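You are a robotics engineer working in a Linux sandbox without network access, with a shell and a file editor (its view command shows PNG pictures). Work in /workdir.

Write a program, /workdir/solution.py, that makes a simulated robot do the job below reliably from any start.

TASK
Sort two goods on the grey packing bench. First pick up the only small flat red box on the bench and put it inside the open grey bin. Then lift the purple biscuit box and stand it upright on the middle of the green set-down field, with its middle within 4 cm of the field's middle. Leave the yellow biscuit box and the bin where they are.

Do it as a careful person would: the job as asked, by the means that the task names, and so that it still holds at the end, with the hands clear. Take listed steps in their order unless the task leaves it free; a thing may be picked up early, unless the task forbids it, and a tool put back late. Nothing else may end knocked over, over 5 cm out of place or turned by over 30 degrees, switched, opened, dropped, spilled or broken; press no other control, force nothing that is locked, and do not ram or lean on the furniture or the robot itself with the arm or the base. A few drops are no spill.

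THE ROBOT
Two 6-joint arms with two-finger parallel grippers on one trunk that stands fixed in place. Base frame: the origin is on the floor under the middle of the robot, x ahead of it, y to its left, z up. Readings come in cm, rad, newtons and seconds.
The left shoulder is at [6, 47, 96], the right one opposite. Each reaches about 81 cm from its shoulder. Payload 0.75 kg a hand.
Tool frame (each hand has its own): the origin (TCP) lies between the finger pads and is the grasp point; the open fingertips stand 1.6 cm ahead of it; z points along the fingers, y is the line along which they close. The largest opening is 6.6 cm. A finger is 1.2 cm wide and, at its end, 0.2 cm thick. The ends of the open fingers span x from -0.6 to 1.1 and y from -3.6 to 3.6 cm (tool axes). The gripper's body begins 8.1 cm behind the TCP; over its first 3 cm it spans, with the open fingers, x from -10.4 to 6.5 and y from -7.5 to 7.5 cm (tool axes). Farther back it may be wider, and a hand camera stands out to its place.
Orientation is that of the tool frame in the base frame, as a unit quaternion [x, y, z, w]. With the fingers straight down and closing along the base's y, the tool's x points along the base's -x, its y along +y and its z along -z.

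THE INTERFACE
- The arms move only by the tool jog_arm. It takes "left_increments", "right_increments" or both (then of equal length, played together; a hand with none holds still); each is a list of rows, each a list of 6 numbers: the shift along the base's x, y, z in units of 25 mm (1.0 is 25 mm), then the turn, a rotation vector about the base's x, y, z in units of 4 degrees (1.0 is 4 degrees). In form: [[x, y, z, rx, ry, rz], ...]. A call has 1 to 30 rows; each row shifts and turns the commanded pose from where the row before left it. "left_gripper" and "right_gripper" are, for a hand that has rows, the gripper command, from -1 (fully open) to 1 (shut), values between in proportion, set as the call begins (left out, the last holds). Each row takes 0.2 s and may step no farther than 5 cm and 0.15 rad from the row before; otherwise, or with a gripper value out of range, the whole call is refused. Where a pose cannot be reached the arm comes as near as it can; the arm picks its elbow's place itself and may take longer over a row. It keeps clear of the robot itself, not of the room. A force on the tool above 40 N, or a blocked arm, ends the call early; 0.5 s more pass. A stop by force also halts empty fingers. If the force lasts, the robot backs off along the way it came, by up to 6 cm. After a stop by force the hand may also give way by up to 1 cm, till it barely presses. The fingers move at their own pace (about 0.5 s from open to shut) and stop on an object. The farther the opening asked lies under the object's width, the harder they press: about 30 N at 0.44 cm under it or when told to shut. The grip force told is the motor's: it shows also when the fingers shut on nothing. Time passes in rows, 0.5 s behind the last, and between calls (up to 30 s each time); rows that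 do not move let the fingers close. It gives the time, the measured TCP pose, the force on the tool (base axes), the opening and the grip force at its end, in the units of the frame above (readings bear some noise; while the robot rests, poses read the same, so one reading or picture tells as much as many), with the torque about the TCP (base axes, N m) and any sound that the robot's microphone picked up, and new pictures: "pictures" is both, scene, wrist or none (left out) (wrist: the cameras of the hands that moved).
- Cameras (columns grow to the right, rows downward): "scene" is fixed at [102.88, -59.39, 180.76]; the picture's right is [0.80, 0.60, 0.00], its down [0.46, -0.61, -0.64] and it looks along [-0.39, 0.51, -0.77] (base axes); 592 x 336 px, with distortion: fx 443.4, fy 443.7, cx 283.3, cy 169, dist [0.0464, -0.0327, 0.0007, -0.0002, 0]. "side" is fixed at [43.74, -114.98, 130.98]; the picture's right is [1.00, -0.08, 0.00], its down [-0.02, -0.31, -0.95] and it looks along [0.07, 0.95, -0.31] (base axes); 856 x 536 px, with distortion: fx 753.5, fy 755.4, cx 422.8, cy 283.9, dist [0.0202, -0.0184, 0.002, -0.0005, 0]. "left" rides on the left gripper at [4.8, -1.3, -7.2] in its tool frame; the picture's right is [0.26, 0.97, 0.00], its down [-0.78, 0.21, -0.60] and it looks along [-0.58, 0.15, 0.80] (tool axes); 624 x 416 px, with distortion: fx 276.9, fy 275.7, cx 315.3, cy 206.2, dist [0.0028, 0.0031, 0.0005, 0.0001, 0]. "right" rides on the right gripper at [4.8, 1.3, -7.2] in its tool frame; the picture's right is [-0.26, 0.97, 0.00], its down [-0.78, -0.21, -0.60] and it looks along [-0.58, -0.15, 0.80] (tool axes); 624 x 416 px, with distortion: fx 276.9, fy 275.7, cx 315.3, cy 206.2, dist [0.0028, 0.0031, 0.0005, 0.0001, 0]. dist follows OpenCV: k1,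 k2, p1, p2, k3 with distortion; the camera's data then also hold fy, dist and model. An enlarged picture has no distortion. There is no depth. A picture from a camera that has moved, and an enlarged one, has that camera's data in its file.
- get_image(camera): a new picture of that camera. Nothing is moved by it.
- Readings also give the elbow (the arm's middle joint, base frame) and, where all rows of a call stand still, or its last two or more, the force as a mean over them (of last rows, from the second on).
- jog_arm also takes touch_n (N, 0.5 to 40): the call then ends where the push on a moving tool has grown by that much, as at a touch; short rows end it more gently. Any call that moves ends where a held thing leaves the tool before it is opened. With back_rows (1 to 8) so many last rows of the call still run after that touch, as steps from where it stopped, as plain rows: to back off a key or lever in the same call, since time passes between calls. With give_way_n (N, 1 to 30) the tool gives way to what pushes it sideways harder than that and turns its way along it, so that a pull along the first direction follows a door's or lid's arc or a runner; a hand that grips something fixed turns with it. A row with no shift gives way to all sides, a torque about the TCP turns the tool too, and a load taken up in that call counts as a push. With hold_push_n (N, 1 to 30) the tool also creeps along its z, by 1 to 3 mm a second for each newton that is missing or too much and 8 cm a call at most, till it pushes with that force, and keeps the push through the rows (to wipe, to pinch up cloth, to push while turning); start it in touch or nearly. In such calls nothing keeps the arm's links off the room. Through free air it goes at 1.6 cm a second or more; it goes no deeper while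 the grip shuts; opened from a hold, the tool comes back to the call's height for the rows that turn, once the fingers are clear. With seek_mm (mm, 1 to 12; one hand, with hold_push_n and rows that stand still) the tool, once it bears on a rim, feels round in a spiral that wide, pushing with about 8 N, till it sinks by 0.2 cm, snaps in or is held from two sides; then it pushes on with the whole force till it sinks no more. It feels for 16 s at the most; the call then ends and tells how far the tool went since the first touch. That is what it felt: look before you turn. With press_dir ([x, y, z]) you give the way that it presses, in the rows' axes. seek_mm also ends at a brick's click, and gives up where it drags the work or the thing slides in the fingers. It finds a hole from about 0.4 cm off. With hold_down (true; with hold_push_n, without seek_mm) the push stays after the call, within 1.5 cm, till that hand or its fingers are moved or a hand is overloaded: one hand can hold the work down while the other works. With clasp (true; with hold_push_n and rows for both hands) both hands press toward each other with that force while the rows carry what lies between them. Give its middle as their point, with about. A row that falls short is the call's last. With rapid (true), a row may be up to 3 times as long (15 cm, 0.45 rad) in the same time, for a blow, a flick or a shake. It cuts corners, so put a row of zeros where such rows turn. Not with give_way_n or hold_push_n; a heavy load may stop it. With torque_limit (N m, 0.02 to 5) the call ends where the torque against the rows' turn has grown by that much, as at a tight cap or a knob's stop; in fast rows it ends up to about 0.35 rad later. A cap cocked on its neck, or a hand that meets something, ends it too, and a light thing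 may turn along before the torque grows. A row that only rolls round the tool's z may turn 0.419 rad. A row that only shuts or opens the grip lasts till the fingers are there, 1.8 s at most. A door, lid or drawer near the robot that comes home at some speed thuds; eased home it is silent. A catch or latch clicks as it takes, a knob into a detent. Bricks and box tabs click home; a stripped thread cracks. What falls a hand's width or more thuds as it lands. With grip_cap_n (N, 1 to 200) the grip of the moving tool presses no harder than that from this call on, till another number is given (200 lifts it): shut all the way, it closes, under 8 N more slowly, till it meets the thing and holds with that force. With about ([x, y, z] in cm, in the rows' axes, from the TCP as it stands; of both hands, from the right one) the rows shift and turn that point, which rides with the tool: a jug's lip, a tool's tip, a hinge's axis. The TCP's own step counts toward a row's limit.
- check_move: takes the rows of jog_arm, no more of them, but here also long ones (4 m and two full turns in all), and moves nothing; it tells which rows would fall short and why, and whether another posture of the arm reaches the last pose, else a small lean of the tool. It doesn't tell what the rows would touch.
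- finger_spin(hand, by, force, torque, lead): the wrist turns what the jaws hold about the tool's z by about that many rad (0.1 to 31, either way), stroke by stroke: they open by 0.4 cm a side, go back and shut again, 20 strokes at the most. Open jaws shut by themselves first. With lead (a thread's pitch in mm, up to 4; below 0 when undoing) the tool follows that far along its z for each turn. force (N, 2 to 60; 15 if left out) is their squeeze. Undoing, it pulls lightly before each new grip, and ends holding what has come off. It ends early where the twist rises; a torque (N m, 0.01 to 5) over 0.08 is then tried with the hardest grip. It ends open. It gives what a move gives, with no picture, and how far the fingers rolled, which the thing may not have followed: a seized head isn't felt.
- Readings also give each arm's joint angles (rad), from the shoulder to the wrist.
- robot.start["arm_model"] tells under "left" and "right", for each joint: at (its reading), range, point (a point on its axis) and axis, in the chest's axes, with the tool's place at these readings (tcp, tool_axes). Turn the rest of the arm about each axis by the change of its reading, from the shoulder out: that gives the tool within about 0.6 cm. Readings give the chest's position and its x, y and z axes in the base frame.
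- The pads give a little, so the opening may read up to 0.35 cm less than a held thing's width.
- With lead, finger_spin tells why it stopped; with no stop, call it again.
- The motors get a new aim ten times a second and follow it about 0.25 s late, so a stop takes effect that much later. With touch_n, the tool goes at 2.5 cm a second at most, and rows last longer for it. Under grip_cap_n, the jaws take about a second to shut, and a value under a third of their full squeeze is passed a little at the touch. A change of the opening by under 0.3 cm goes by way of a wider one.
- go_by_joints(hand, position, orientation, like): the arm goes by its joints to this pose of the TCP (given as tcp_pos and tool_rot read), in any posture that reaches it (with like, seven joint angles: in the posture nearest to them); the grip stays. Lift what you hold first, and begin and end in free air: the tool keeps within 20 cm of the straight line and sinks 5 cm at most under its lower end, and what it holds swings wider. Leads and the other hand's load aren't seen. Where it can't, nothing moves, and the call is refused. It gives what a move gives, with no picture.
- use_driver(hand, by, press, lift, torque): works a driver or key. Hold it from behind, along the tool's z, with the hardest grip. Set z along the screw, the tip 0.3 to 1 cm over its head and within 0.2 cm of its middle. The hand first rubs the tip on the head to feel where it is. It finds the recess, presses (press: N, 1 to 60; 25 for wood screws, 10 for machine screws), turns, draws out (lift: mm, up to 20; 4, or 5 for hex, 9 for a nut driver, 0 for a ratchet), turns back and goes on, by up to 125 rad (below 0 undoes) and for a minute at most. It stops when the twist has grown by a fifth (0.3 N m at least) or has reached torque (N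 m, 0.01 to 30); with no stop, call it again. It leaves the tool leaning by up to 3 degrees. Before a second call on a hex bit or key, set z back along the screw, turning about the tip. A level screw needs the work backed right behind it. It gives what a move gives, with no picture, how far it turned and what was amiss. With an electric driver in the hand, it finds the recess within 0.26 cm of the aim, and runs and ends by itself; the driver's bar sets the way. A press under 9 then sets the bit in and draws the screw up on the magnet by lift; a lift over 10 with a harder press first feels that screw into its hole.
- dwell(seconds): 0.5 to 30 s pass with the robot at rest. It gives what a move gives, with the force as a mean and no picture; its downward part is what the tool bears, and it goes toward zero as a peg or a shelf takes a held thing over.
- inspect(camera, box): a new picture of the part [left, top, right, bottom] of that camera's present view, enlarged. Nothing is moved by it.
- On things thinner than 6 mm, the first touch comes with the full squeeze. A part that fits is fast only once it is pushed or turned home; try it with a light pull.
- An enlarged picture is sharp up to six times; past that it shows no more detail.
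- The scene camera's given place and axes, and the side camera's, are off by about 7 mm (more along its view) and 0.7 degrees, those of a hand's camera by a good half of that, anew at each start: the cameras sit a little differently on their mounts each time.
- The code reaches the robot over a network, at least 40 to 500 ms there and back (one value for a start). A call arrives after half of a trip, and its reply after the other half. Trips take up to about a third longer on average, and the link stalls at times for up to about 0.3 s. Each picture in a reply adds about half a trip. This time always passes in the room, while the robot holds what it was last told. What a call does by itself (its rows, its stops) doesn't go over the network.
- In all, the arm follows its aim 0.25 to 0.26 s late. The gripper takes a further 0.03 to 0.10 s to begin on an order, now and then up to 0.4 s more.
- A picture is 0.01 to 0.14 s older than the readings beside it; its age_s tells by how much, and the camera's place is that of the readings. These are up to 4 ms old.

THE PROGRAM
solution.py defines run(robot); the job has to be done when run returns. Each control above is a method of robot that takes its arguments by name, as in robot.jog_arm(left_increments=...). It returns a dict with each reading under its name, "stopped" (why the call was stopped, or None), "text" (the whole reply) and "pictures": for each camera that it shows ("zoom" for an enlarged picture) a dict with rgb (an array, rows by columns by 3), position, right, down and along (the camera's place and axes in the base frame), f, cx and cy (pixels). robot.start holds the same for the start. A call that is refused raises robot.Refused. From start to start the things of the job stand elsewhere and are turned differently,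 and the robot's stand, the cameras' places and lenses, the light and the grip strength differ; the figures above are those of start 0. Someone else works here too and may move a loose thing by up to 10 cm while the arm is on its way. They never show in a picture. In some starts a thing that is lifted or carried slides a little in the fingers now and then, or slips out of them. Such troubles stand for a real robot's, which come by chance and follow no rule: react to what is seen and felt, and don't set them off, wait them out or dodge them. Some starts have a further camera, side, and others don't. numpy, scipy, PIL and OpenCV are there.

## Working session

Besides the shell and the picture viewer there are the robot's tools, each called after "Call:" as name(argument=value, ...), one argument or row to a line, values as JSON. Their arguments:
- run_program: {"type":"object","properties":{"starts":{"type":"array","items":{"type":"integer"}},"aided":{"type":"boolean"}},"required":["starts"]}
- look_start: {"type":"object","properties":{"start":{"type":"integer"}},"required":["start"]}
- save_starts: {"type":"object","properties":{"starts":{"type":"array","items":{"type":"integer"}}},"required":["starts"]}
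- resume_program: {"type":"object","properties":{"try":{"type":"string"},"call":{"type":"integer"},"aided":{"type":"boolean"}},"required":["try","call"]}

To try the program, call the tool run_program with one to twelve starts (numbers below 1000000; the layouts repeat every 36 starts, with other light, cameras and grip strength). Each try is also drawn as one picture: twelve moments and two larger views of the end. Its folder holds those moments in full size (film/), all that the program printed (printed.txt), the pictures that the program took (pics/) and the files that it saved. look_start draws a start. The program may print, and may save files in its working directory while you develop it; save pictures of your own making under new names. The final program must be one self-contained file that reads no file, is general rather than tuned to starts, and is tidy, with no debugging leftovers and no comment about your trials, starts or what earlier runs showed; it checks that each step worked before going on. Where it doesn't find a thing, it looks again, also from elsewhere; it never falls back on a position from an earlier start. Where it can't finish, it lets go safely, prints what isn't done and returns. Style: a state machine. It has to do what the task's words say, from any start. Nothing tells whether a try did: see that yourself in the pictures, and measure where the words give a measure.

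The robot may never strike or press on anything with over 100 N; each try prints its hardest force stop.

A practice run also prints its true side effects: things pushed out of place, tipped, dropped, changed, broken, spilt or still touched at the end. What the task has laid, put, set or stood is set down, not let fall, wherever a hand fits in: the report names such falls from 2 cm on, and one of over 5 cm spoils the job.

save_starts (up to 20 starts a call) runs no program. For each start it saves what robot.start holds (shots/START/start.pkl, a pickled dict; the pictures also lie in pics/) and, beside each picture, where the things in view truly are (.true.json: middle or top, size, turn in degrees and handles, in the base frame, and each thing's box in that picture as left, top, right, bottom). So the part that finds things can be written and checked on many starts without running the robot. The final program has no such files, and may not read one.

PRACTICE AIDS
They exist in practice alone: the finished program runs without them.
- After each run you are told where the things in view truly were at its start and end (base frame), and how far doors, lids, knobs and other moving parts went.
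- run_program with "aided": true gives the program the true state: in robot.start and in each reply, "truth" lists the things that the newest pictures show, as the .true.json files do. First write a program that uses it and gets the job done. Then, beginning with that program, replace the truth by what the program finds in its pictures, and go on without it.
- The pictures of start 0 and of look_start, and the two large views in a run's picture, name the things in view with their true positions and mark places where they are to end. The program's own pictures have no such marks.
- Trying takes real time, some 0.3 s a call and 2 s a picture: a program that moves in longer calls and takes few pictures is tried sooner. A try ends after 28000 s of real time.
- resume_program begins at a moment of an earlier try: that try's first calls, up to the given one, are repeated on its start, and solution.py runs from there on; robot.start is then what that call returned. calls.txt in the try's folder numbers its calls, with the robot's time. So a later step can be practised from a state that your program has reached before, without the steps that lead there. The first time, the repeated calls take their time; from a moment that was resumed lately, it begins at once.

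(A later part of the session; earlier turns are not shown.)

```bash
cd /workdir && cat src/a_geometry.py src/c_mount.py src/d_motion.py
```

```text
"""Put the flat red box into the grey bin, then stand the purple box on the green field.

The red box is wider than the jaws, so it is pinched across its thickness where it
overhangs, passed to the other hand if need be, and laid down in the bin. The purple
box is gripped across its width. Things are found with the fixed camera, and each
grip is lined up with the hand's own camera. Lengths are in cm, angles in rad.
"""
import itertools
from collections import namedtuple

import cv2
import numpy as np
from scipy.spatial.transform import Rotation

# ------------------------------------------------------------------ the work place

BENCH_Z = 76.5
RED_SIZE = np.array([11.5, 9.0, 2.0])
BISCUIT_SIZE = np.array([13.7, 6.0, 11.0])
BIN_SIZE = np.array([30.0, 20.0, 9.5])
BIN_WALL, BIN_FLOOR = 1.6, 0.5
FIELD_SIZE = np.array([28.0, 16.0, 0.0])
AREA_LOW, AREA_HIGH = np.array([12.0, -70.0]), np.array([88.0, 70.0])
UP = np.array([0.0, 0.0, 1.0])

# ------------------------------------------------------------------------ geometry


def rot_x(a):
    c, s = np.cos(a), np.sin(a)
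    return np.array([[1, 0, 0], [0, c, -s], [0, s, c]])


def rot_y(a):
    c, s = np.cos(a), np.sin(a)
    return np.array([[c, 0, s], [0, 1, 0], [-s, 0, c]])


def rot_z(a):
    c, s = np.cos(a), np.sin(a)
    return np.array([[c, -s, 0], [s, c, 0], [0, 0, 1]])


def rot(vector):
    return cv2.Rodrigues(np.asarray(vector, float))[0]


def turn_between(a, b):
    """The rotation vector, in base axes, that takes orientation a to b."""
    return Rotation.from_matrix(b @ a.T).as_rotvec()


def unit(v):
    return np.asarray(v, float) / np.linalg.norm(v)


def tool_axes(z, y):
    z = unit(z)
    y = unit(y - z * np.dot(y, z))
    return np.column_stack([np.cross(y, z), y, z])


class Pose:
    def __init__(self, p, R=np.eye(3)):
        self.p, self.R = np.asarray(p, float), np.asarray(R, float)

    def __matmul__(self, other):
        return other.at(self.p + self.R @ other.p, self.R @ other.R)

    def at(self, p, R):
        return Pose(p, R)

    def inverse(self):
        return Pose(-self.R.T @ self.p, self.R.T)

    def shifted(self, shift):
        return self.at(self.p + shift, self.R)

    def backed(self, distance):
        """This pose, drawn back along its own z."""
        return self.shifted(-distance * self.R[:, 2])

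    def to_base(self, points):
        return np.asarray(points, float) @ self.R.T + self.p

    def to_own(self, points):
        return (np.asarray(points, float) - self.p) @ self.R

    @property
    def yaw(self):
        return np.arctan2(self.R[1, 0], self.R[0, 0])


class Box(Pose):
    SIGNS = np.array(list(itertools.product((-0.5, 0.5), repeat=3)))

    def __init__(self, p, R, size):
        super().__init__(p, R)
        self.size = np.asarray(size, float)

    @classmethod
    def between(cls, low, high):
        low, high = np.asarray(low, float), np.asarray(high, float)
        return cls((low + high) / 2, np.eye(3), np.abs(high - low))

    @classmethod
    def standing(cls, xy, yaw, size, foot=BENCH_Z):
        return cls([xy[0], xy[1], foot + size[2] / 2], rot_z(yaw), size)

    def at(self, p, R):
        return Box(p, R, self.size)

    def corners(self):
        return self.to_base(self.SIGNS * self.size)

    def edge_points(self, step=2.0):
        ticks = [np.linspace(-s / 2, s / 2, int(np.ceil(s / step)) + 1) for s in self.size]
        grid = np.array(list(itertools.product(*ticks)))
        return self.to_base(grid[np.isclose(np.abs(grid), self.size / 2).sum(1) >= 2])

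    def distance(self, points):
        """Signed distance of each point from the box."""
        d = np.abs(self.to_own(points)) - self.size / 2
        return np.linalg.norm(np.maximum(d, 0), axis=-1) + np.minimum(d.max(-1), 0)

    def hides(self, eye, points, pad=0.0):
        """For each point, whether the box lies between it and the eye."""
        start = self.to_own(eye)
        way = self.to_own(points) - start
        way = np.where(np.abs(way) < 1e-9, 1e-9, way)
        half = self.size / 2 + pad
        a, b = (-half - start) / way, (half - start) / way
        enter, leave = np.minimum(a, b).max(-1), np.maximum(a, b).min(-1)
        return (enter < leave) & (enter < 1) & (leave > 0)


def clearance(points, solids):
    return min((solid.distance(points).min() for solid in solids), default=np.inf)


def bin_walls(tub):
    half = tub.size / 2
    inner = half - [BIN_WALL, BIN_WALL, 0]
    walls = []
    for s in (1, -1):
        walls.append(Box.between([s * inner[0], -half[1], -half[2]], [s * half[0], half[1], half[2]]))
        walls.append(Box.between([-half[0], s * inner[1], -half[2]], [half[0], s * half[1], half[2]]))
    return [tub @ wall for wall in walls]


# ------------------------------------------------------------------------ the arms

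SHOULDER = {"left": np.array([6.0, 47.0, 96.0]), "right": np.array([6.0, -47.0, 96.0])}
OTHER = {"left": "right", "right": "left"}
JOINT_SIGNS = {"left": np.array([-1.0, 1, 1, -1, 1, -1]), "right": np.ones(6)}
JOINT_LOW = np.array([-3.054, -1.815, 0.035, -3.054, -1.832, -3.054])
JOINT_HIGH = np.array([3.054, 1.221, 3.106, 3.054, 2.199, 3.054])
UPPER_ARM = np.array([5.955, 0.0, 30.0])
FOREARM, HAND_LENGTH, TIP, OPEN = 30.0, 20.0, 1.6, 6.6
WRIST_TO_TOOL = np.array([[0.0, 0, 1], [0, 1, 0], [-1, 0, 0]])
CROOK = np.arctan2(UPPER_ARM[0], UPPER_ARM[2])
LEAST_BEND = 0.38  # With a straighter elbow, friction reads as a force that stops the arm.
PLATFORM = Box.between([-30, -62, 78.5], [17.5, 62, 83.3])
HAND_BODY = [Box.between([-2.5, -7.5, -11.1], [2.5, 7.5, -8.1]),
             Box.between([2.5, -2.6, -10.0], [6.5, 2.6, -7.0]),
             Box.between([-10.4, -2.4, -14.0], [-3.0, 2.4, -8.6]),
             Box.between([-3.3, -3.0, -22.5], [3.3, 3.0, -11.1])]
HAND_BODY_POINTS = np.vstack([part.edge_points() for part in HAND_BODY])
# Sections of a finger: z, least x, greatest x, and its back's distance from the pad.
FINGER = np.array([[1.6, -0.6, 1.1, 0.3], [0.0, -1.0, 1.4, 0.9], [-1.5, -1.5, 1.8, 1.4],
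                   [-3.0, -2.0, 2.2, 2.0], [-4.5, -2.6, 2.6, 2.4], [-6.5, -2.6, 2.6, 2.6]])


def finger_points(opening, sides=(1, -1)):
    return np.array([[x, side * (opening / 2 + y), z] for side in sides
                     for z, x0, x1, back in FINGER for x in (x0, x1) for y in (0, back)])


def finger_solids(opening):
    return [Box.between([x0, side * opening / 2, z0], [x1, side * (opening / 2 + back), z1])
            for side in (1, -1)
            for z0, z1, x0, x1, back in ((1.6, -1.5, -1.2, 1.5, 1.1), (-1.5, -8.1, -2.5, 2.5, 2.5))]


def hand_points(opening):
    return np.vstack([HAND_BODY_POINTS, finger_points(opening)])


def chain(side, q):
    """Tool pose, elbow and wrist for the joint angles q."""
    R = rot_z(q[0]) @ rot_y(q[1])
    elbow = SHOULDER[side] + R @ UPPER_ARM
    R = R @ rot_y(q[2] - np.pi / 2)
    wrist = elbow + FOREARM * R[:, 0]
    R = R @ rot_x(q[3]) @ rot_y(q[4]) @ rot_x(q[5])
    return Pose(wrist + HAND_LENGTH * R[:, 0], R @ WRIST_TO_TOOL), elbow, wrist


def tool_pose(side, q):
    return chain(side, q)[0]


def postures(side, pose, margin=0.0):
    """All joint angles that reach the pose and keep the margin from their ends."""
    wrist = pose.p - HAND_LENGTH * pose.R[:, 2] - SHOULDER[side]
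    upper, span = np.linalg.norm(UPPER_ARM), np.linalg.norm(wrist)
    bend = (upper ** 2 + FOREARM ** 2 - span ** 2) / (2 * upper * FOREARM)
    if abs(bend) >= np.cos(LEAST_BEND + margin):
        return []
    waist = np.arctan2(wrist[1], wrist[0])
    shoulder = (np.arctan2(np.hypot(*wrist[:2]), wrist[2]) - CROOK
                - np.arccos((upper ** 2 + span ** 2 - FOREARM ** 2) / (2 * upper * span)))
    elbow = np.pi - np.arccos(bend) + CROOK
    M = (rot_z(waist) @ rot_y(shoulder + elbow - np.pi / 2)).T @ pose.R @ WRIST_TO_TOOL.T
    found = [np.array([waist, shoulder, elbow, np.arctan2(s * M[1, 0], -s * M[2, 0]),
                       s * np.arccos(np.clip(M[0, 0], -1, 1)), np.arctan2(s * M[0, 1], s * M[0, 2])])
             for s in (1, -1)]
    return [q for q in found if (q > JOINT_LOW + margin).all() and (q < JOINT_HIGH - margin).all()]


def posture_near(side, pose, q, margin=0.0, within=1.2):
    """The joint angles for the pose that follow on from q without a flip of the wrist."""
    near = [s for s in postures(side, pose, margin) if np.abs(s - q).max() < within]
    return min(near, key=lambda s: np.abs(s - q).sum(), default=None)


def eased(steps):
    """Shares of a way of so many steps, with shorter ones at its two ends."""
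    lengths = np.array([1.0] if steps < 1 else [0.5] + [1.0] * int(steps) + [0.5, 0.2])
    return lengths.cumsum() / lengths.sum()


def line(side, q, goal, step=1.2):
    """Joint angles, a step apart, that take the tool straight to the goal; None if it can't."""
    start = tool_pose(side, q)
    shift, turn = goal.p - start.p, turn_between(start.R, goal.R)
    path = []
    for share in eased(max(np.linalg.norm(shift), 25 * np.linalg.norm(turn)) / step):
        q = posture_near(side, Pose(start.p + share * shift, rot(share * turn) @ start.R), q, 0.02, 0.6)
        if q is None:
            return None
        path.append(q)
    return path


def sweep(side, a, b):
    """Joint angles from a to b, close enough for one row each."""
    places = [tool_pose(side, q).p for q in np.linspace(a, b, 9)]
    length = np.linalg.norm(np.diff(places, axis=0), axis=1).sum()
    return [a + share * (b - a) for share in eased(max(length / 3.0, np.linalg.norm(b - a) / 0.11))]


def link(a, b, width):
    across = np.cross(UP, b - a)
    across = across if np.linalg.norm(across) > 1e-6 else np.array([0.0, 1.0, 0.0])
    return Box((a + b) / 2, tool_axes(b - a, across), [width, width, np.linalg.norm(b - a) + width / 2])


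def shoulder_solid(side):
    return link(SHOULDER[side] - 12 * UP, SHOULDER[side], 13.0)


def arm_solids(side, q, opening):
    tool, elbow, wrist = chain(side, q)
    return ([shoulder_solid(side), link(SHOULDER[side], elbow, 8.0), link(elbow, wrist, 7.0)]
            + [tool @ part for part in HAND_BODY + finger_solids(opening)])


def forearm_points(side, q):
    """Points round the outer part of the forearm."""
    _, elbow, wrist = chain(side, q)
    axes = link(elbow, wrist, 1.0).R
    ring = 3.2 * np.array([axes[:, 0], -axes[:, 0], axes[:, 1], -axes[:, 1]])
    return (np.linspace(elbow, wrist, 8)[1:, None] + ring).reshape(-1, 3)


class HandCamera:
    """A hand's camera, whose seat on the tool is set right by where it sees the fingertips."""

    # The ends of the open fingers as a camera on the tool's +y side sees them: four corners
    # of each outline, carried along the line of sight into the plane of the tips.
    OUTLINES = np.array([[[0.39, 4.73], [0.89, 3.31], [0.0, 3.29], [-1.88, 3.98]],
                         [[0.38, -5.18], [0.89, -3.29], [-0.02, -3.28], [-2.07, -4.55]]])
    SHIFTS = np.stack(np.meshgrid(*[np.arange(-26, 26.1, 0.5)] * 2), -1).reshape(-1, 1, 2)

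    def __init__(self, picture, tool):
        self.gains = white_balance(picture)
        self.given = self.mount = tool.inverse() @ View(picture, self.gains).pose
        self.outlines = np.dstack([self.OUTLINES * [1, np.sign(self.given.p[1])], np.full((2, 4), TIP)])
        self.evidence = np.zeros((2, len(self.SHIFTS)))
        self.in_tool = self.view(picture, Pose(np.zeros(3)), OPEN)

    def view(self, picture, tool, opening):
        """The picture placed in the room, with the parts that the fingers fill marked blind."""
        view = View(picture, self.gains)
        if opening > OPEN - 0.08:
            self._learn_mount(view)
        view.pose = tool @ self.mount
        for side in (1, -1):
            points = finger_points(opening, [side])
            points = tool.to_base(np.vstack([points, points[-4:] - [0, 0, 1.6]]))
            view.blind |= view.cover(points[view.depth(points) > 0.6], pad=3)
        return view

    def _learn_mount(self, view):
        view.pose = self.given
        light = np.log(cv2.GaussianBlur(view.rgb.mean(-1), (0, 0), 0.8) + 80).astype(np.float32)
        slopes = np.dstack([cv2.Sobel(light, cv2.CV_32F, 1 - k, k) / 8 for k in (0, 1)])
        for evidence, outline in zip(self.evidence, view.project(self.outlines)):
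            for a, b in zip(outline, outline[1:]):
                normal = unit((b - a)[::-1] * [1, -1])
                normal *= np.sign(normal @ (a - outline.mean(0)))
                edge = np.tanh(slopes @ normal / 0.2).astype(np.float32)
                places = (np.linspace(a, b, 16)[1:-1] + self.SHIFTS).astype(np.float32)
                evidence += cv2.remap(edge, places, None, cv2.INTER_LINEAR).mean(1)
        offsets = self.SHIFTS[self.evidence.argmax(1)].ravel()
        tips = self.outlines[:, 1:3].mean(1)
        moves = np.column_stack([(view.project(tips - 0.01 * axis) - view.project(tips)).ravel() / 0.01
                                 for axis in np.eye(3)])
        shift = np.linalg.solve(moves.T @ moves + np.eye(3) * 4, moves.T @ offsets)
        if np.abs(moves @ shift - offsets).max() < 4:
            self.mount = self.given.shifted(shift)


# -------------------------------------------------------------------------- motion


class Setback(Exception):
    """A step has not worked; the message says how."""


class Space:
    """What one arm, with the thing in its hand, has to keep clear of."""
    WANTED = 4.5

    def __init__(self, side, solids, opening=OPEN, load=None):
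        self.side = side
        self.points = np.vstack([hand_points(opening)] + ([load.edge_points()] if load else []))
        self.centres = np.array([[solid.p] for solid in solids])
        self.halves = np.array([[solid.size / 2] for solid in solids])
        self.axes = np.array([solid.R for solid in solids])

    def gap(self, points):
        outside = np.maximum(np.abs((points - self.centres) @ self.axes) - self.halves, 0)
        return np.sqrt(np.einsum("ijk,ijk->ij", outside, outside).min())

    def room(self, q):
        tool, forearm = tool_pose(self.side, q), forearm_points(self.side, q)
        if abs(q[4]) > 1.4 and clearance(tool.to_own(forearm), HAND_BODY[:3]) < 0.8:
            return 0.0
        return self.gap(np.vstack([tool.to_base(self.points), forearm]))

    def route(self, start, goal):
        """Postures that lead from start to goal, with less room only near the two ends."""
        ends = [(tool_pose(self.side, q).p, self.room(q)) for q in (start, goal)]

        def free(a, b):
            for q in sweep(self.side, a, b):
                place = tool_pose(self.side, q).p
                least = min(room + 0.25 * np.linalg.norm(place - end) for end, room in ends)
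                if self.room(q) < min(least, self.WANTED) - 0.6:
                    return False
            return True

        def raised(q, by):
            return [np.maximum(q - [0, by, 0, 0, 0, 0], JOINT_LOW + 0.1)] if by else []

        lifts = sorted(itertools.product((0, 0.15, 0.35, 0.6), repeat=2), key=sum)
        chance = np.random.default_rng(0)
        for attempt in range(400):
            first, last = lifts[attempt % len(lifts)]
            detour = []
            if attempt >= len(lifts):
                via = start + (goal - start) * chance.random(6) + chance.normal(0, 0.3, 6) - [0, 0.35, 0, 0, 0, 0]
                detour = [np.clip(via, JOINT_LOW + [0.2, 0.2, 0.9, 0.2, 0.2, 0.2], JOINT_HIGH - 0.2)]
            way = [start] + raised(start, first) + detour + raised(goal, last) + [goal]
            if all(free(a, b) for a, b in zip(way, way[1:])):
                return way[1:]
        raise Setback(f"the {self.side} arm has no free way")


class Arm:
    """One arm. Its joints trail their command, so the command is made to lead them."""

    def __init__(self, robot, side):
        self.robot, self.side = robot, side
        self._read(robot.start)
        self._forget_command()

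    def _read(self, reply):
        self.q = np.delete(reply[f"{self.side}_joint angles"], 2) * JOINT_SIGNS[self.side]
        self.tool = tool_pose(self.side, self.q)
        self.opening = reply[f"{self.side}_opening"]

    def _forget_command(self):
        self.aim, self.way, self.extra = self.q, np.ones(6, int), np.zeros((2, 6))

    def _lead(self, q):
        """How far ahead of q the command has to be, for the way that each joint is turning."""
        tool, elbow, wrist = chain(self.side, q)
        hand, out = (tool.p + wrist) / 2, rot_z(q[0])[:, 0]
        far, near = (hand - SHOULDER[self.side]) @ out, (hand - elbow) @ out
        usual = np.array([[-0.004, -0.0009 * far, -0.007 - 0.00033 * near, -0.005, -0.005, -0.005],
                          [0.004, 0.0117 - 0.00033 * far, 0.003, 0.005, 0.005, 0.005]])
        return (usual + self.extra)[self.way, range(6)]

    def _aims(self, path):
        aims, mark = [], self.q
        for q in path:
            moved = np.abs(q - mark) > 0.0009
            self.way, mark = np.where(moved, q > mark, self.way).astype(int), np.where(moved, q, mark)
            aims.append(q + self._lead(q))
        return aims

    def _take(self, reply, goal):
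        self._read(reply)
        if reply["stopped"] or np.linalg.norm(self.tool.p - tool_pose(self.side, goal).p) > 4.5:
            self._forget_command()
            raise Setback(f"the {self.side} arm was stopped: {reply['stopped'] or 'it fell short'}")

    def _jog(self, rows, **options):
        return self.robot.jog_arm(**{f"{self.side}_increments": np.asarray(rows, float).tolist()}, **options)

    def follow(self, path):
        rows, pose = [], tool_pose(self.side, self.aim)
        for q, aim in zip(path, self._aims(path)):
            last, pose = pose, tool_pose(self.side, aim)
            shift, turn = pose.p - last.p, turn_between(last.R, pose.R)
            parts = int(max(np.linalg.norm(shift) / 4.8, np.linalg.norm(turn) / 0.145)) + 1
            rows += [(q, np.concatenate([shift / 2.5, np.degrees(turn) / 4]) / parts)] * parts
        self.aim = aim
        for first in range(0, len(rows), 30):
            goals, increments = zip(*rows[first:first + 30])
            self._take(self._jog(increments), goals[-1])

    def swing(self, goal):
        """Go by the joints. Unlike rows, this passes a straight wrist and sets the command anew."""
        for q in np.linspace(self.q, goal, int(np.abs(goal - self.q).max() / 0.9) + 2)[1:]:
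            aim = self._aims([q])[0]
            pose = tool_pose(self.side, aim)
            reply = self.robot.go_by_joints(hand=self.side, position=pose.p.tolist(),
                                            orientation=Rotation.from_matrix(pose.R).as_quat().tolist(),
                                            like=np.insert(aim * JOINT_SIGNS[self.side], 2, 0).tolist())
            self.aim = aim
            self._take(reply, q)

    def travel(self, goal, space):
        if np.abs(goal - self.q).max() < 0.03:
            return
        self.extra[:] = 0
        for q in space.route(self.q, goal):
            path = sweep(self.side, self.q, q)
            if min(abs(step[4]) for step in path) < 0.2 and np.abs(q - self.q)[3:].max() > 0.3:
                self.swing(q)
            else:
                self.follow(path)

    def straight(self, goal, step=1.2, within=None):
        """Move the tool along a line, and then correct it until it is that near the goal."""
        for _ in range(4 if within else 1):
            path = line(self.side, self.q, goal, step)
            if path is None:
                raise Setback(f"the {self.side} arm cannot reach")
            self.follow(path)
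            self.extra[self.way, range(6)] += 0.7 * np.clip(self.aim - self.q - self._lead(self.q), -0.02, 0.02)
            if within and np.linalg.norm(self.tool.p - goal.p) < within:
                return

    def feel(self, start, shift, point, step=0.6):
        """Move from start by shift in small steps, until that point of the tool is held up.

        Returns how far it got by then, or None if nothing was in the way.
        """
        length, ahead = np.linalg.norm(shift), unit(shift)
        for gone in np.linspace(0, length, int(np.ceil(length / step)) + 1)[1:]:
            goal, learnt = start.shifted(gone * ahead), self.extra.copy()
            for _ in range(2):
                self.straight(goal)
                short = (goal.to_base(point) - self.tool.to_base(point)) @ ahead
                if short < 0.3:
                    break
            else:
                self.extra = learnt
                self.follow([self.q])
                return gone - short
        return None

    def set_fingers(self, opening):
        """Open the fingers that far (0 shuts them), and wait until they have come to rest."""
        for _ in range(4):
            before = self.opening
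            self._take(self._jog(np.zeros((4, 6)), **{f"{self.side}_gripper": 1 - 2 * opening / OPEN}), self.q)
            if abs(self.opening - opening) < 0.1 or abs(self.opening - before) < 0.05:
                return

    def refresh(self):
        self._read(self.robot.dwell(seconds=0.5))
```

```bash
cd /workdir && cat src/b_vision.py
```

```text
# -------------------------------------------------------------------------- vision

# Least hue, greatest hue (degrees), least saturation and least chroma (of 255).
COLOURS = {"red": (-18, 25, 0.30, 38), "purple": (255, 335, 0.13, 13),
           "green": (95, 185, 0.10, 12), "yellow": (36, 60, 0.50, 60)}


def white_balance(picture):
    """Gains that make the light, nearly grey parts of the picture neutral."""
    rgb = np.asarray(picture["rgb"], np.float32)[::3, ::3].reshape(-1, 3)
    gains = np.ones(3, np.float32)
    for greyness in (0.70, 0.82, 0.90):
        even = rgb * gains
        plain = (even.min(1) > greyness * even.max(1)) & (rgb.max(1) > 110) & (rgb.max(1) < 248)
        if plain.sum() > 200:
            gains = np.median(rgb[plain, 1:2] / rgb[plain], axis=0)
    return gains


class View:
    """One picture, freed of distortion and colour cast, with the camera's pose."""

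    def __init__(self, picture, gains):
        f, fy = picture["f"], picture.get("fy", picture["f"])
        self.K = np.array([[f, 0, picture["cx"]], [0, fy, picture["cy"]], [0, 0, 1.0]])
        self.gains, self.rgb = gains, np.asarray(picture["rgb"], np.float32) * gains
        self.height, self.width = self.rgb.shape[:2]
        self.blind = np.zeros((self.height, self.width), bool)
        if picture.get("dist") is not None:
            u, v = cv2.initUndistortRectifyMap(self.K, np.asarray(picture["dist"], float), None, self.K,
                                               (self.width, self.height), cv2.CV_32FC1)
            self.rgb = cv2.remap(self.rgb, u, v, cv2.INTER_LINEAR, borderMode=cv2.BORDER_REPLICATE)
            self.blind = (u < 0) | (v < 0) | (u > self.width - 1) | (v > self.height - 1)
        axes = np.column_stack([picture["right"], picture["down"], picture["along"]])
        self.pose = Pose(picture["position"], Rotation.from_matrix(axes).as_matrix())
        self.solids = []
        self._masks = {}

    def project(self, points):
        own = self.pose.to_own(points)
        return (own / np.maximum(own[..., 2:], 0.1)) @ self.K[:2].T

    def depth(self, points):
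        return self.pose.to_own(points)[..., 2]

    def rays(self, pixels):
        """Directions of unit depth through the pixels."""
        pixels = np.atleast_2d(pixels)
        return np.column_stack([pixels, np.ones(len(pixels))]) @ np.linalg.inv(self.K).T @ self.pose.R.T

    def on_level(self, pixels, z):
        rays = self.rays(pixels)
        return self.pose.p + rays * (z - self.pose.p[2]) / np.minimum(rays[:, 2:], -1e-6)

    def sample(self, image, pixels, outside=0):
        u, v = np.moveaxis(np.rint(pixels).astype(int), -1, 0)
        inside = (u >= 0) & (v >= 0) & (u < self.width) & (v < self.height)
        return np.where(inside, image[np.clip(v, 0, self.height - 1), np.clip(u, 0, self.width - 1)], outside)

    def cover(self, points, pad=0):
        """The pixels within the outline of the points."""
        mask = np.zeros((self.height, self.width), np.uint8)
        hull = cv2.convexHull(np.clip(self.project(points), -1e4, 1e4).astype(np.int32))
        cv2.fillConvexPoly(mask, hull, 1)
        if pad:
            cv2.polylines(mask, [hull], True, 1, 2 * int(pad))
        return mask > 0

    def unseen(self, points, extra=(), pad=0.8):
        """Which points are outside the picture or behind something."""
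        hidden = self.sample(self.blind, self.project(points), True) | (self.depth(points) < 1)
        for solid in self.solids:
            hidden |= solid.hides(self.pose.p, points, pad)
        for solid in extra:
            hidden |= solid.hides(self.pose.p, points, 0.1)
        return hidden

    def mask(self, colour):
        if colour not in self._masks:
            smooth = cv2.GaussianBlur(self.rgb, (0, 0), 0.7)
            hue, saturation, value = cv2.split(cv2.cvtColor(smooth, cv2.COLOR_RGB2HSV))
            low, high, least_saturation, least_chroma = COLOURS[colour]
            mask = (((hue - low) % 360 < high - low) & (saturation > least_saturation)
                    & (saturation * value > least_chroma))
            solid = cv2.morphologyEx(mask.astype(np.uint8), cv2.MORPH_OPEN, np.ones((3, 3), np.uint8))
            _, labels, stats, _ = cv2.connectedComponentsWithStats(mask.astype(np.uint8))
            self._masks[colour] = solid > 0 if colour == "red" else mask & (stats[:, cv2.CC_STAT_AREA] >= 12)[labels]
        return self._masks[colour]

    def blobs(self, colour, z, least_area):
        """Where the patches of that colour lie at the level z, the largest first (area in cm2)."""
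        joined = cv2.morphologyEx(self.mask(colour).astype(np.uint8), cv2.MORPH_CLOSE, np.ones((7, 7), np.uint8))
        _, _, stats, centres = cv2.connectedComponentsWithStats(joined)
        found = []
        for pixels, centre in zip(stats[1:, cv2.CC_STAT_AREA], centres[1:]):
            place = self.on_level(centre, z)[0]
            area = pixels * (self.depth(place) / self.K[0, 0]) ** 2
            if area > least_area and (place[:2] > AREA_LOW).all() and (place[:2] < AREA_HIGH).all():
                found.append((area, place))
        return [place for _, place in sorted(found, key=lambda item: -item[0])]


class Outline:
    """Where a box's colour is found to end in a picture, near the box's expected outline.

    A face seen at a glancing angle may be white with glare, so the colour may end anywhere on it.
    """

    def __init__(self, view, box, colour, reach, others):
        self.view = view
        corners = box.corners()
        pixels, eye = view.project(corners).astype(np.float32), box.to_own(view.pose.p)
        self.hull = cv2.convexHull(pixels, returnPoints=False).ravel()
        self.faces = []
        for axis in np.eye(3) * np.sign(eye):
            if unit(eye - axis * box.size / 2) @ axis > 0.4:
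                own = np.flatnonzero(Box.SIGNS @ axis > 0)
                self.faces.append(own[cv2.convexHull(pixels[own], returnPoints=False).ravel()])
        self.faces = self.faces or [self.hull]

        run, normal = self._edges(pixels[self.hull])
        counts = np.clip(np.linalg.norm(run, axis=1) / 3, 1, 22).astype(int)
        points = np.vstack([a + (b - a) * ((np.arange(n) + 0.5) / n)[:, None]
                            for a, b, n in zip(corners[self.hull], corners[np.roll(self.hull, -1)], counts)])
        normal = np.repeat(normal, counts, axis=0)
        starts, depth = view.project(points), view.depth(points)
        inward = reach + 1.5 * np.clip(self._outside(pixels, self.faces, starts), 0, 80)
        steps = np.arange(int(reach), -int(inward.max()) - 1, -1)
        lines = view.sample(view.mask(colour), starts[:, None] + steps[:, None] * normal[:, None], False)
        first = (lines & (steps >= -inward[:, None])).argmax(1)
        ends = starts + (steps[first] + 0.5)[:, None] * normal
        beyond = view.pose.p + view.rays(ends + 2 * normal) * depth[:, None]
        good = (first > 0) & ~view.unseen(beyond, others) & (depth > 1)
        self.ends, self.tested = ends[good], int((good | ~view.unseen(points, others)).sum())

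    @staticmethod
    def _edges(loop):
        run = np.roll(loop, -1, 0) - loop
        return run, run[:, ::-1] * [1, -1] / (np.linalg.norm(run, axis=1, keepdims=True) + 1e-9)

    def _outside(self, corners, loops, pixels):
        normals = [self._edges(corners[loop])[1] for loop in loops]
        return np.min([(pixels @ normal.T - (corners[loop] * normal).sum(1)).max(1)
                       for loop, normal in zip(loops, normals)], axis=0)

    def errors(self, box, inset):
        """By how many pixels each end lies outside the box's outline or, below 0, inside it."""
        corners = self.view.project(box.corners())
        return (np.maximum(self._outside(corners, [self.hull], self.ends) + inset, 0)
                + np.minimum(self._outside(corners, self.faces, self.ends) + inset, 0))


class Fit:
    """Boxes fitted to the outlines of their colours in one picture.

    The boxes move as one within `spread` (three shifts, three turns, in base axes), and each
    but the first also slides and turns on its support within `own_spread`. The colour ends
    a little inside the worn edges; that inset is fitted too.
    """

    def __init__(self, view, boxes, colours, spread, own_spread=(1.5, 1.5, 0.15), search=3.0):
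        self.view, self.start, self.colours = view, boxes, colours
        self.pixel = max(view.depth(boxes[0].p), 5.0) / view.K[0, 0]
        self.sigma = np.concatenate([spread] + [own_spread] * (len(boxes) - 1) + [[0.8]]) + 1e-6
        self.x = np.zeros(len(self.sigma))
        for share in (1.0, 1.0, 0.7, 0.45, 0.3, 0.2, 0.12, 0.08):
            reach = max(share * search / self.pixel, 4.0)
            outlines = self._trace(reach)
            for _ in range(2):
                self._improve(outlines, max(reach / 4, 1.5))
        self.boxes = self._placed(self.x)
        self.box = self.boxes[0]
        self._judge()

    def _placed(self, x):
        turn, pivot = rot(x[3:6]), self.start[0].p
        group = Pose(pivot + x[:3] - turn @ pivot, turn)
        own = np.concatenate([np.zeros(3), x[6:-1]]).reshape(-1, 3)
        return [group @ box.at(box.p + [dx, dy, 0], rot_z(yaw) @ box.R)
                for box, (dx, dy, yaw) in zip(self.start, own)]

    def _trace(self, reach):
        boxes = self._placed(self.x)
        return [Outline(self.view, box, colour, reach, [b for b in boxes if b is not box])
                for box, colour in zip(boxes, self.colours)]

    def _errors(self, x, outlines):
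        return [outline.errors(box, x[-1] + 0.05 / self.pixel) for box, outline in zip(self._placed(x), outlines)]

    def _improve(self, outlines, scale):
        errors, *nudged = (np.concatenate(self._errors(self.x + step, outlines))
                           for step in [0, *np.diag(self.sigma) * 1e-3])
        slopes = (np.column_stack(nudged) - errors[:, None]) * 1e3
        weights = 1 / (1 + (errors / scale) ** 2) / (3 * scale) ** 2
        normal = slopes.T @ (slopes * weights[:, None]) + np.eye(len(self.x))
        self.x = self.x - self.sigma * np.linalg.solve(normal, slopes.T @ (errors * weights) + self.x / self.sigma)

    def _judge(self):
        """`match`: the share of each visible outline that is there; `hits`: how much that is."""
        tolerance = max(1.8, 0.16 / self.pixel)
        outlines = self._trace(3 * tolerance)
        self.hits = [int((np.abs(errors) < tolerance).sum()) for errors in self._errors(self.x, outlines)]
        self.match = [hits / max(outline.tested, 1) for hits, outline in zip(self.hits, outlines)]
        self.score = np.dot(self.match, np.sqrt(self.hits))

    def sound(self, match=0.6, hits=14):
        return min(self.match) >= match and min(self.hits) >= hits


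ON_BENCH = (4.0, 4.0, 0.0, 0.0, 0.0, 0.5)


def find_box(view, colour, size, foot=BENCH_Z, carrying=None):
    """The best fit of a box that stands at that level, with another lying across it if given."""
    fits = []
    for place in view.blobs(colour, foot + size[2] / 2, 15)[:2]:
        for yaw in np.arange(6) * np.pi / 6:
            boxes, colours = [Box.standing(place, yaw, size, foot)], [colour]
            if carrying:
                boxes.append(Box.standing(place, yaw + np.pi / 2, carrying[1], foot + size[2]))
                colours.append(carrying[0])
            fits.append(Fit(view, boxes, colours, ON_BENCH, search=5.0))
    best = max(fits, key=lambda fit: fit.score, default=None)
    return best if best and best.sound() else None


class TopView:
    """A picture redrawn from above at one level, to search it for a rectangle."""
    CELL = 0.4

    def __init__(self, view, z, extra=(), near=None):
        self.low, high = (AREA_LOW, AREA_HIGH) if near is None else (near[:2] - 30, near[:2] + 30)
        xs, ys = (np.arange(a, b, self.CELL) for a, b in zip(self.low, high))
        points = np.stack([*np.meshgrid(xs, ys), np.full((len(ys), len(xs)), z)], -1)
        self.u, self.v = np.moveaxis(view.project(points).astype(np.float32), -1, 0)
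        self.seen = ~view.unseen(points, extra, pad=1.2)
        self.view = view

    def draw(self, image):
        """The picture-sized image on the grid, smoothed first where pixels are finer than cells."""
        fine = np.median(np.hypot(*np.gradient(self.u))[self.seen]) if self.seen.any() else 1.0
        image = cv2.GaussianBlur(image.astype(np.float32), (0, 0), float(np.clip(0.35 * fine, 0.3, 4)))
        return cv2.remap(image, self.u, self.v, cv2.INTER_LINEAR, borderMode=cv2.BORDER_REPLICATE)

    def mean(self, image, size, offset=(0, 0)):
        """At each cell, the mean of the image over a rectangle of that size and offset."""
        mean = cv2.blur(image, tuple(int(s / self.CELL / 2) * 2 + 1 for s in size), borderType=cv2.BORDER_CONSTANT)
        shift = np.float32([[1, 0, -offset[0] / self.CELL], [0, 1, -offset[1] / self.CELL]])
        return cv2.warpAffine(mean, shift, image.shape[::-1]) if any(offset) else mean

    def search(self, layers, score):
        """The score, place and yaw of the best cell, given the layers turned to each yaw."""
        rows, columns = self.seen.shape
        side = int(np.hypot(rows, columns))

        def best_at(yaw):
            R = rot_z(yaw)[:2, :2]
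            back = np.column_stack([R, np.array([columns, rows]) / 2 - R @ [side / 2, side / 2]])
            scores = score(*(cv2.warpAffine(layer.astype(np.float32), back, (side, side),
                                            flags=cv2.INTER_LINEAR | cv2.WARP_INVERSE_MAP) for layer in layers))
            _, top, _, cell = cv2.minMaxLoc(scores)
            return top, self.low + self.CELL * (back @ [*cell, 1]), yaw

        coarse = sorted(map(best_at, np.radians(np.arange(0, 180, 5))), key=lambda item: -item[0])
        fine = [best_at(yaw + step) for _, _, yaw in coarse[:2] for step in np.radians([-2, -1, 1, 2])]
        return max(coarse + fine, key=lambda item: item[0])


def greyness(top):
    """Log brightness on the grid, relative to the bench, and where it is a neutral light grey."""
    rgb = top.draw(top.view.rgb) + 8
    plain = top.seen & (rgb.min(-1) > 0.72 * rgb.max(-1)) & (rgb.max(-1) > 100)
    rgb = rgb / (np.median(rgb[plain], axis=0) if plain.any() else 180.0)
    light = np.log(rgb.mean(-1))
    return light, (rgb.min(-1) > 0.8 * rgb.max(-1)) & (light > -1.25)


def find_bin(view, extra=(), near=None):
    """The bin, by the two edges of its grey rim and the dark crease round its floor."""
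    top, low = (TopView(view, BENCH_Z + height, extra, near) for height in (BIN_SIZE[2], BIN_FLOOR))
    (light, grey), (low_light, low_grey) = greyness(top), greyness(low)
    outer, inner = BIN_SIZE[:2] / 2 - 0.1, BIN_SIZE[:2] / 2 - BIN_WALL + 0.1

    def score(light, seen, grey, other, low_light, low_grey):
        slopes = [cv2.Sobel(light, cv2.CV_32F, 1 - k, k) / 8 for k in (0, 1)]
        total = 0
        for k, across in enumerate(np.eye(2)):
            strip = (1 - across) * (2 * inner[1 - k] - 1)
            edge = np.where(np.abs(slopes[k]) > 1.5 * np.abs(slopes[1 - k]), np.tanh(slopes[k] / 0.035), 0) * grey
            hollow = top.mean(low_light, 4.4 * across) - top.mean(low_light, 1.2 * across)
            crease = np.tanh(np.maximum(hollow, 0) / 0.04) * low_grey
            for s in (1, -1):
                rim = top.mean(np.abs(edge) * seen + 0.2 * (1 - seen), strip, s * outer[k] * across)
                lip = top.mean(np.maximum(s * edge, -0.5 * s * edge) * seen + 0.2 * (1 - seen), strip,
                               s * inner[k] * across)
                foot = top.mean(crease, strip * 0.9 + 1.2 * across, s * (inner[k] - 0.2) * across)
                total = total + 0.2 * np.sqrt(np.maximum(rim + lip, 0) / 2) + 0.07 * foot
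        return total - top.mean(other, BIN_SIZE[:2]) - np.maximum(0.5 - top.mean(seen, BIN_SIZE[:2]), 0)

    patch = np.ones((3, 3), np.uint8)
    layers = [light, cv2.erode(top.seen.astype(np.uint8), patch), cv2.dilate(grey.astype(np.uint8), patch),
              top.seen & ~grey, low_light, low_grey & low.seen]
    quality, place, yaw = top.search(layers, score)
    return Box.standing(place, yaw, BIN_SIZE), quality


def find_field(view, extra=(), near=None):
    """The field: the rectangle that holds all of the green and none of the bare bench."""
    top = TopView(view, BENCH_Z, extra, near)
    green = cv2.morphologyEx((top.draw(view.mask("green")) > 0.5).astype(np.uint8), cv2.MORPH_CLOSE,
                             np.ones((5, 5), np.uint8)) > 0
    light, grey = greyness(top)
    bare = grey & (light > -0.25) & top.seen & ~green
    quality, place, yaw = top.search([green - 0.6 * bare], lambda layer: top.mean(layer, FIELD_SIZE[:2]))
    return Box.standing(place, yaw, FIELD_SIZE), quality


def red_in_bin(view, tub, extra):
    """How much red (cm2) shows through the bin's opening."""
    rows, columns = np.nonzero(view.mask("red"))
    if not len(rows):
        return 0.0
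    rim = view.on_level(np.column_stack([columns, rows]), BENCH_Z + BIN_SIZE[2])
    inside = (np.abs(tub.to_own(rim)[:, :2]) < BIN_SIZE[:2] / 2 - BIN_WALL + 0.5).all(1) & ~view.unseen(rim, extra)
    return inside.sum() * (view.depth(tub.p) / view.K[0, 0]) ** 2
```

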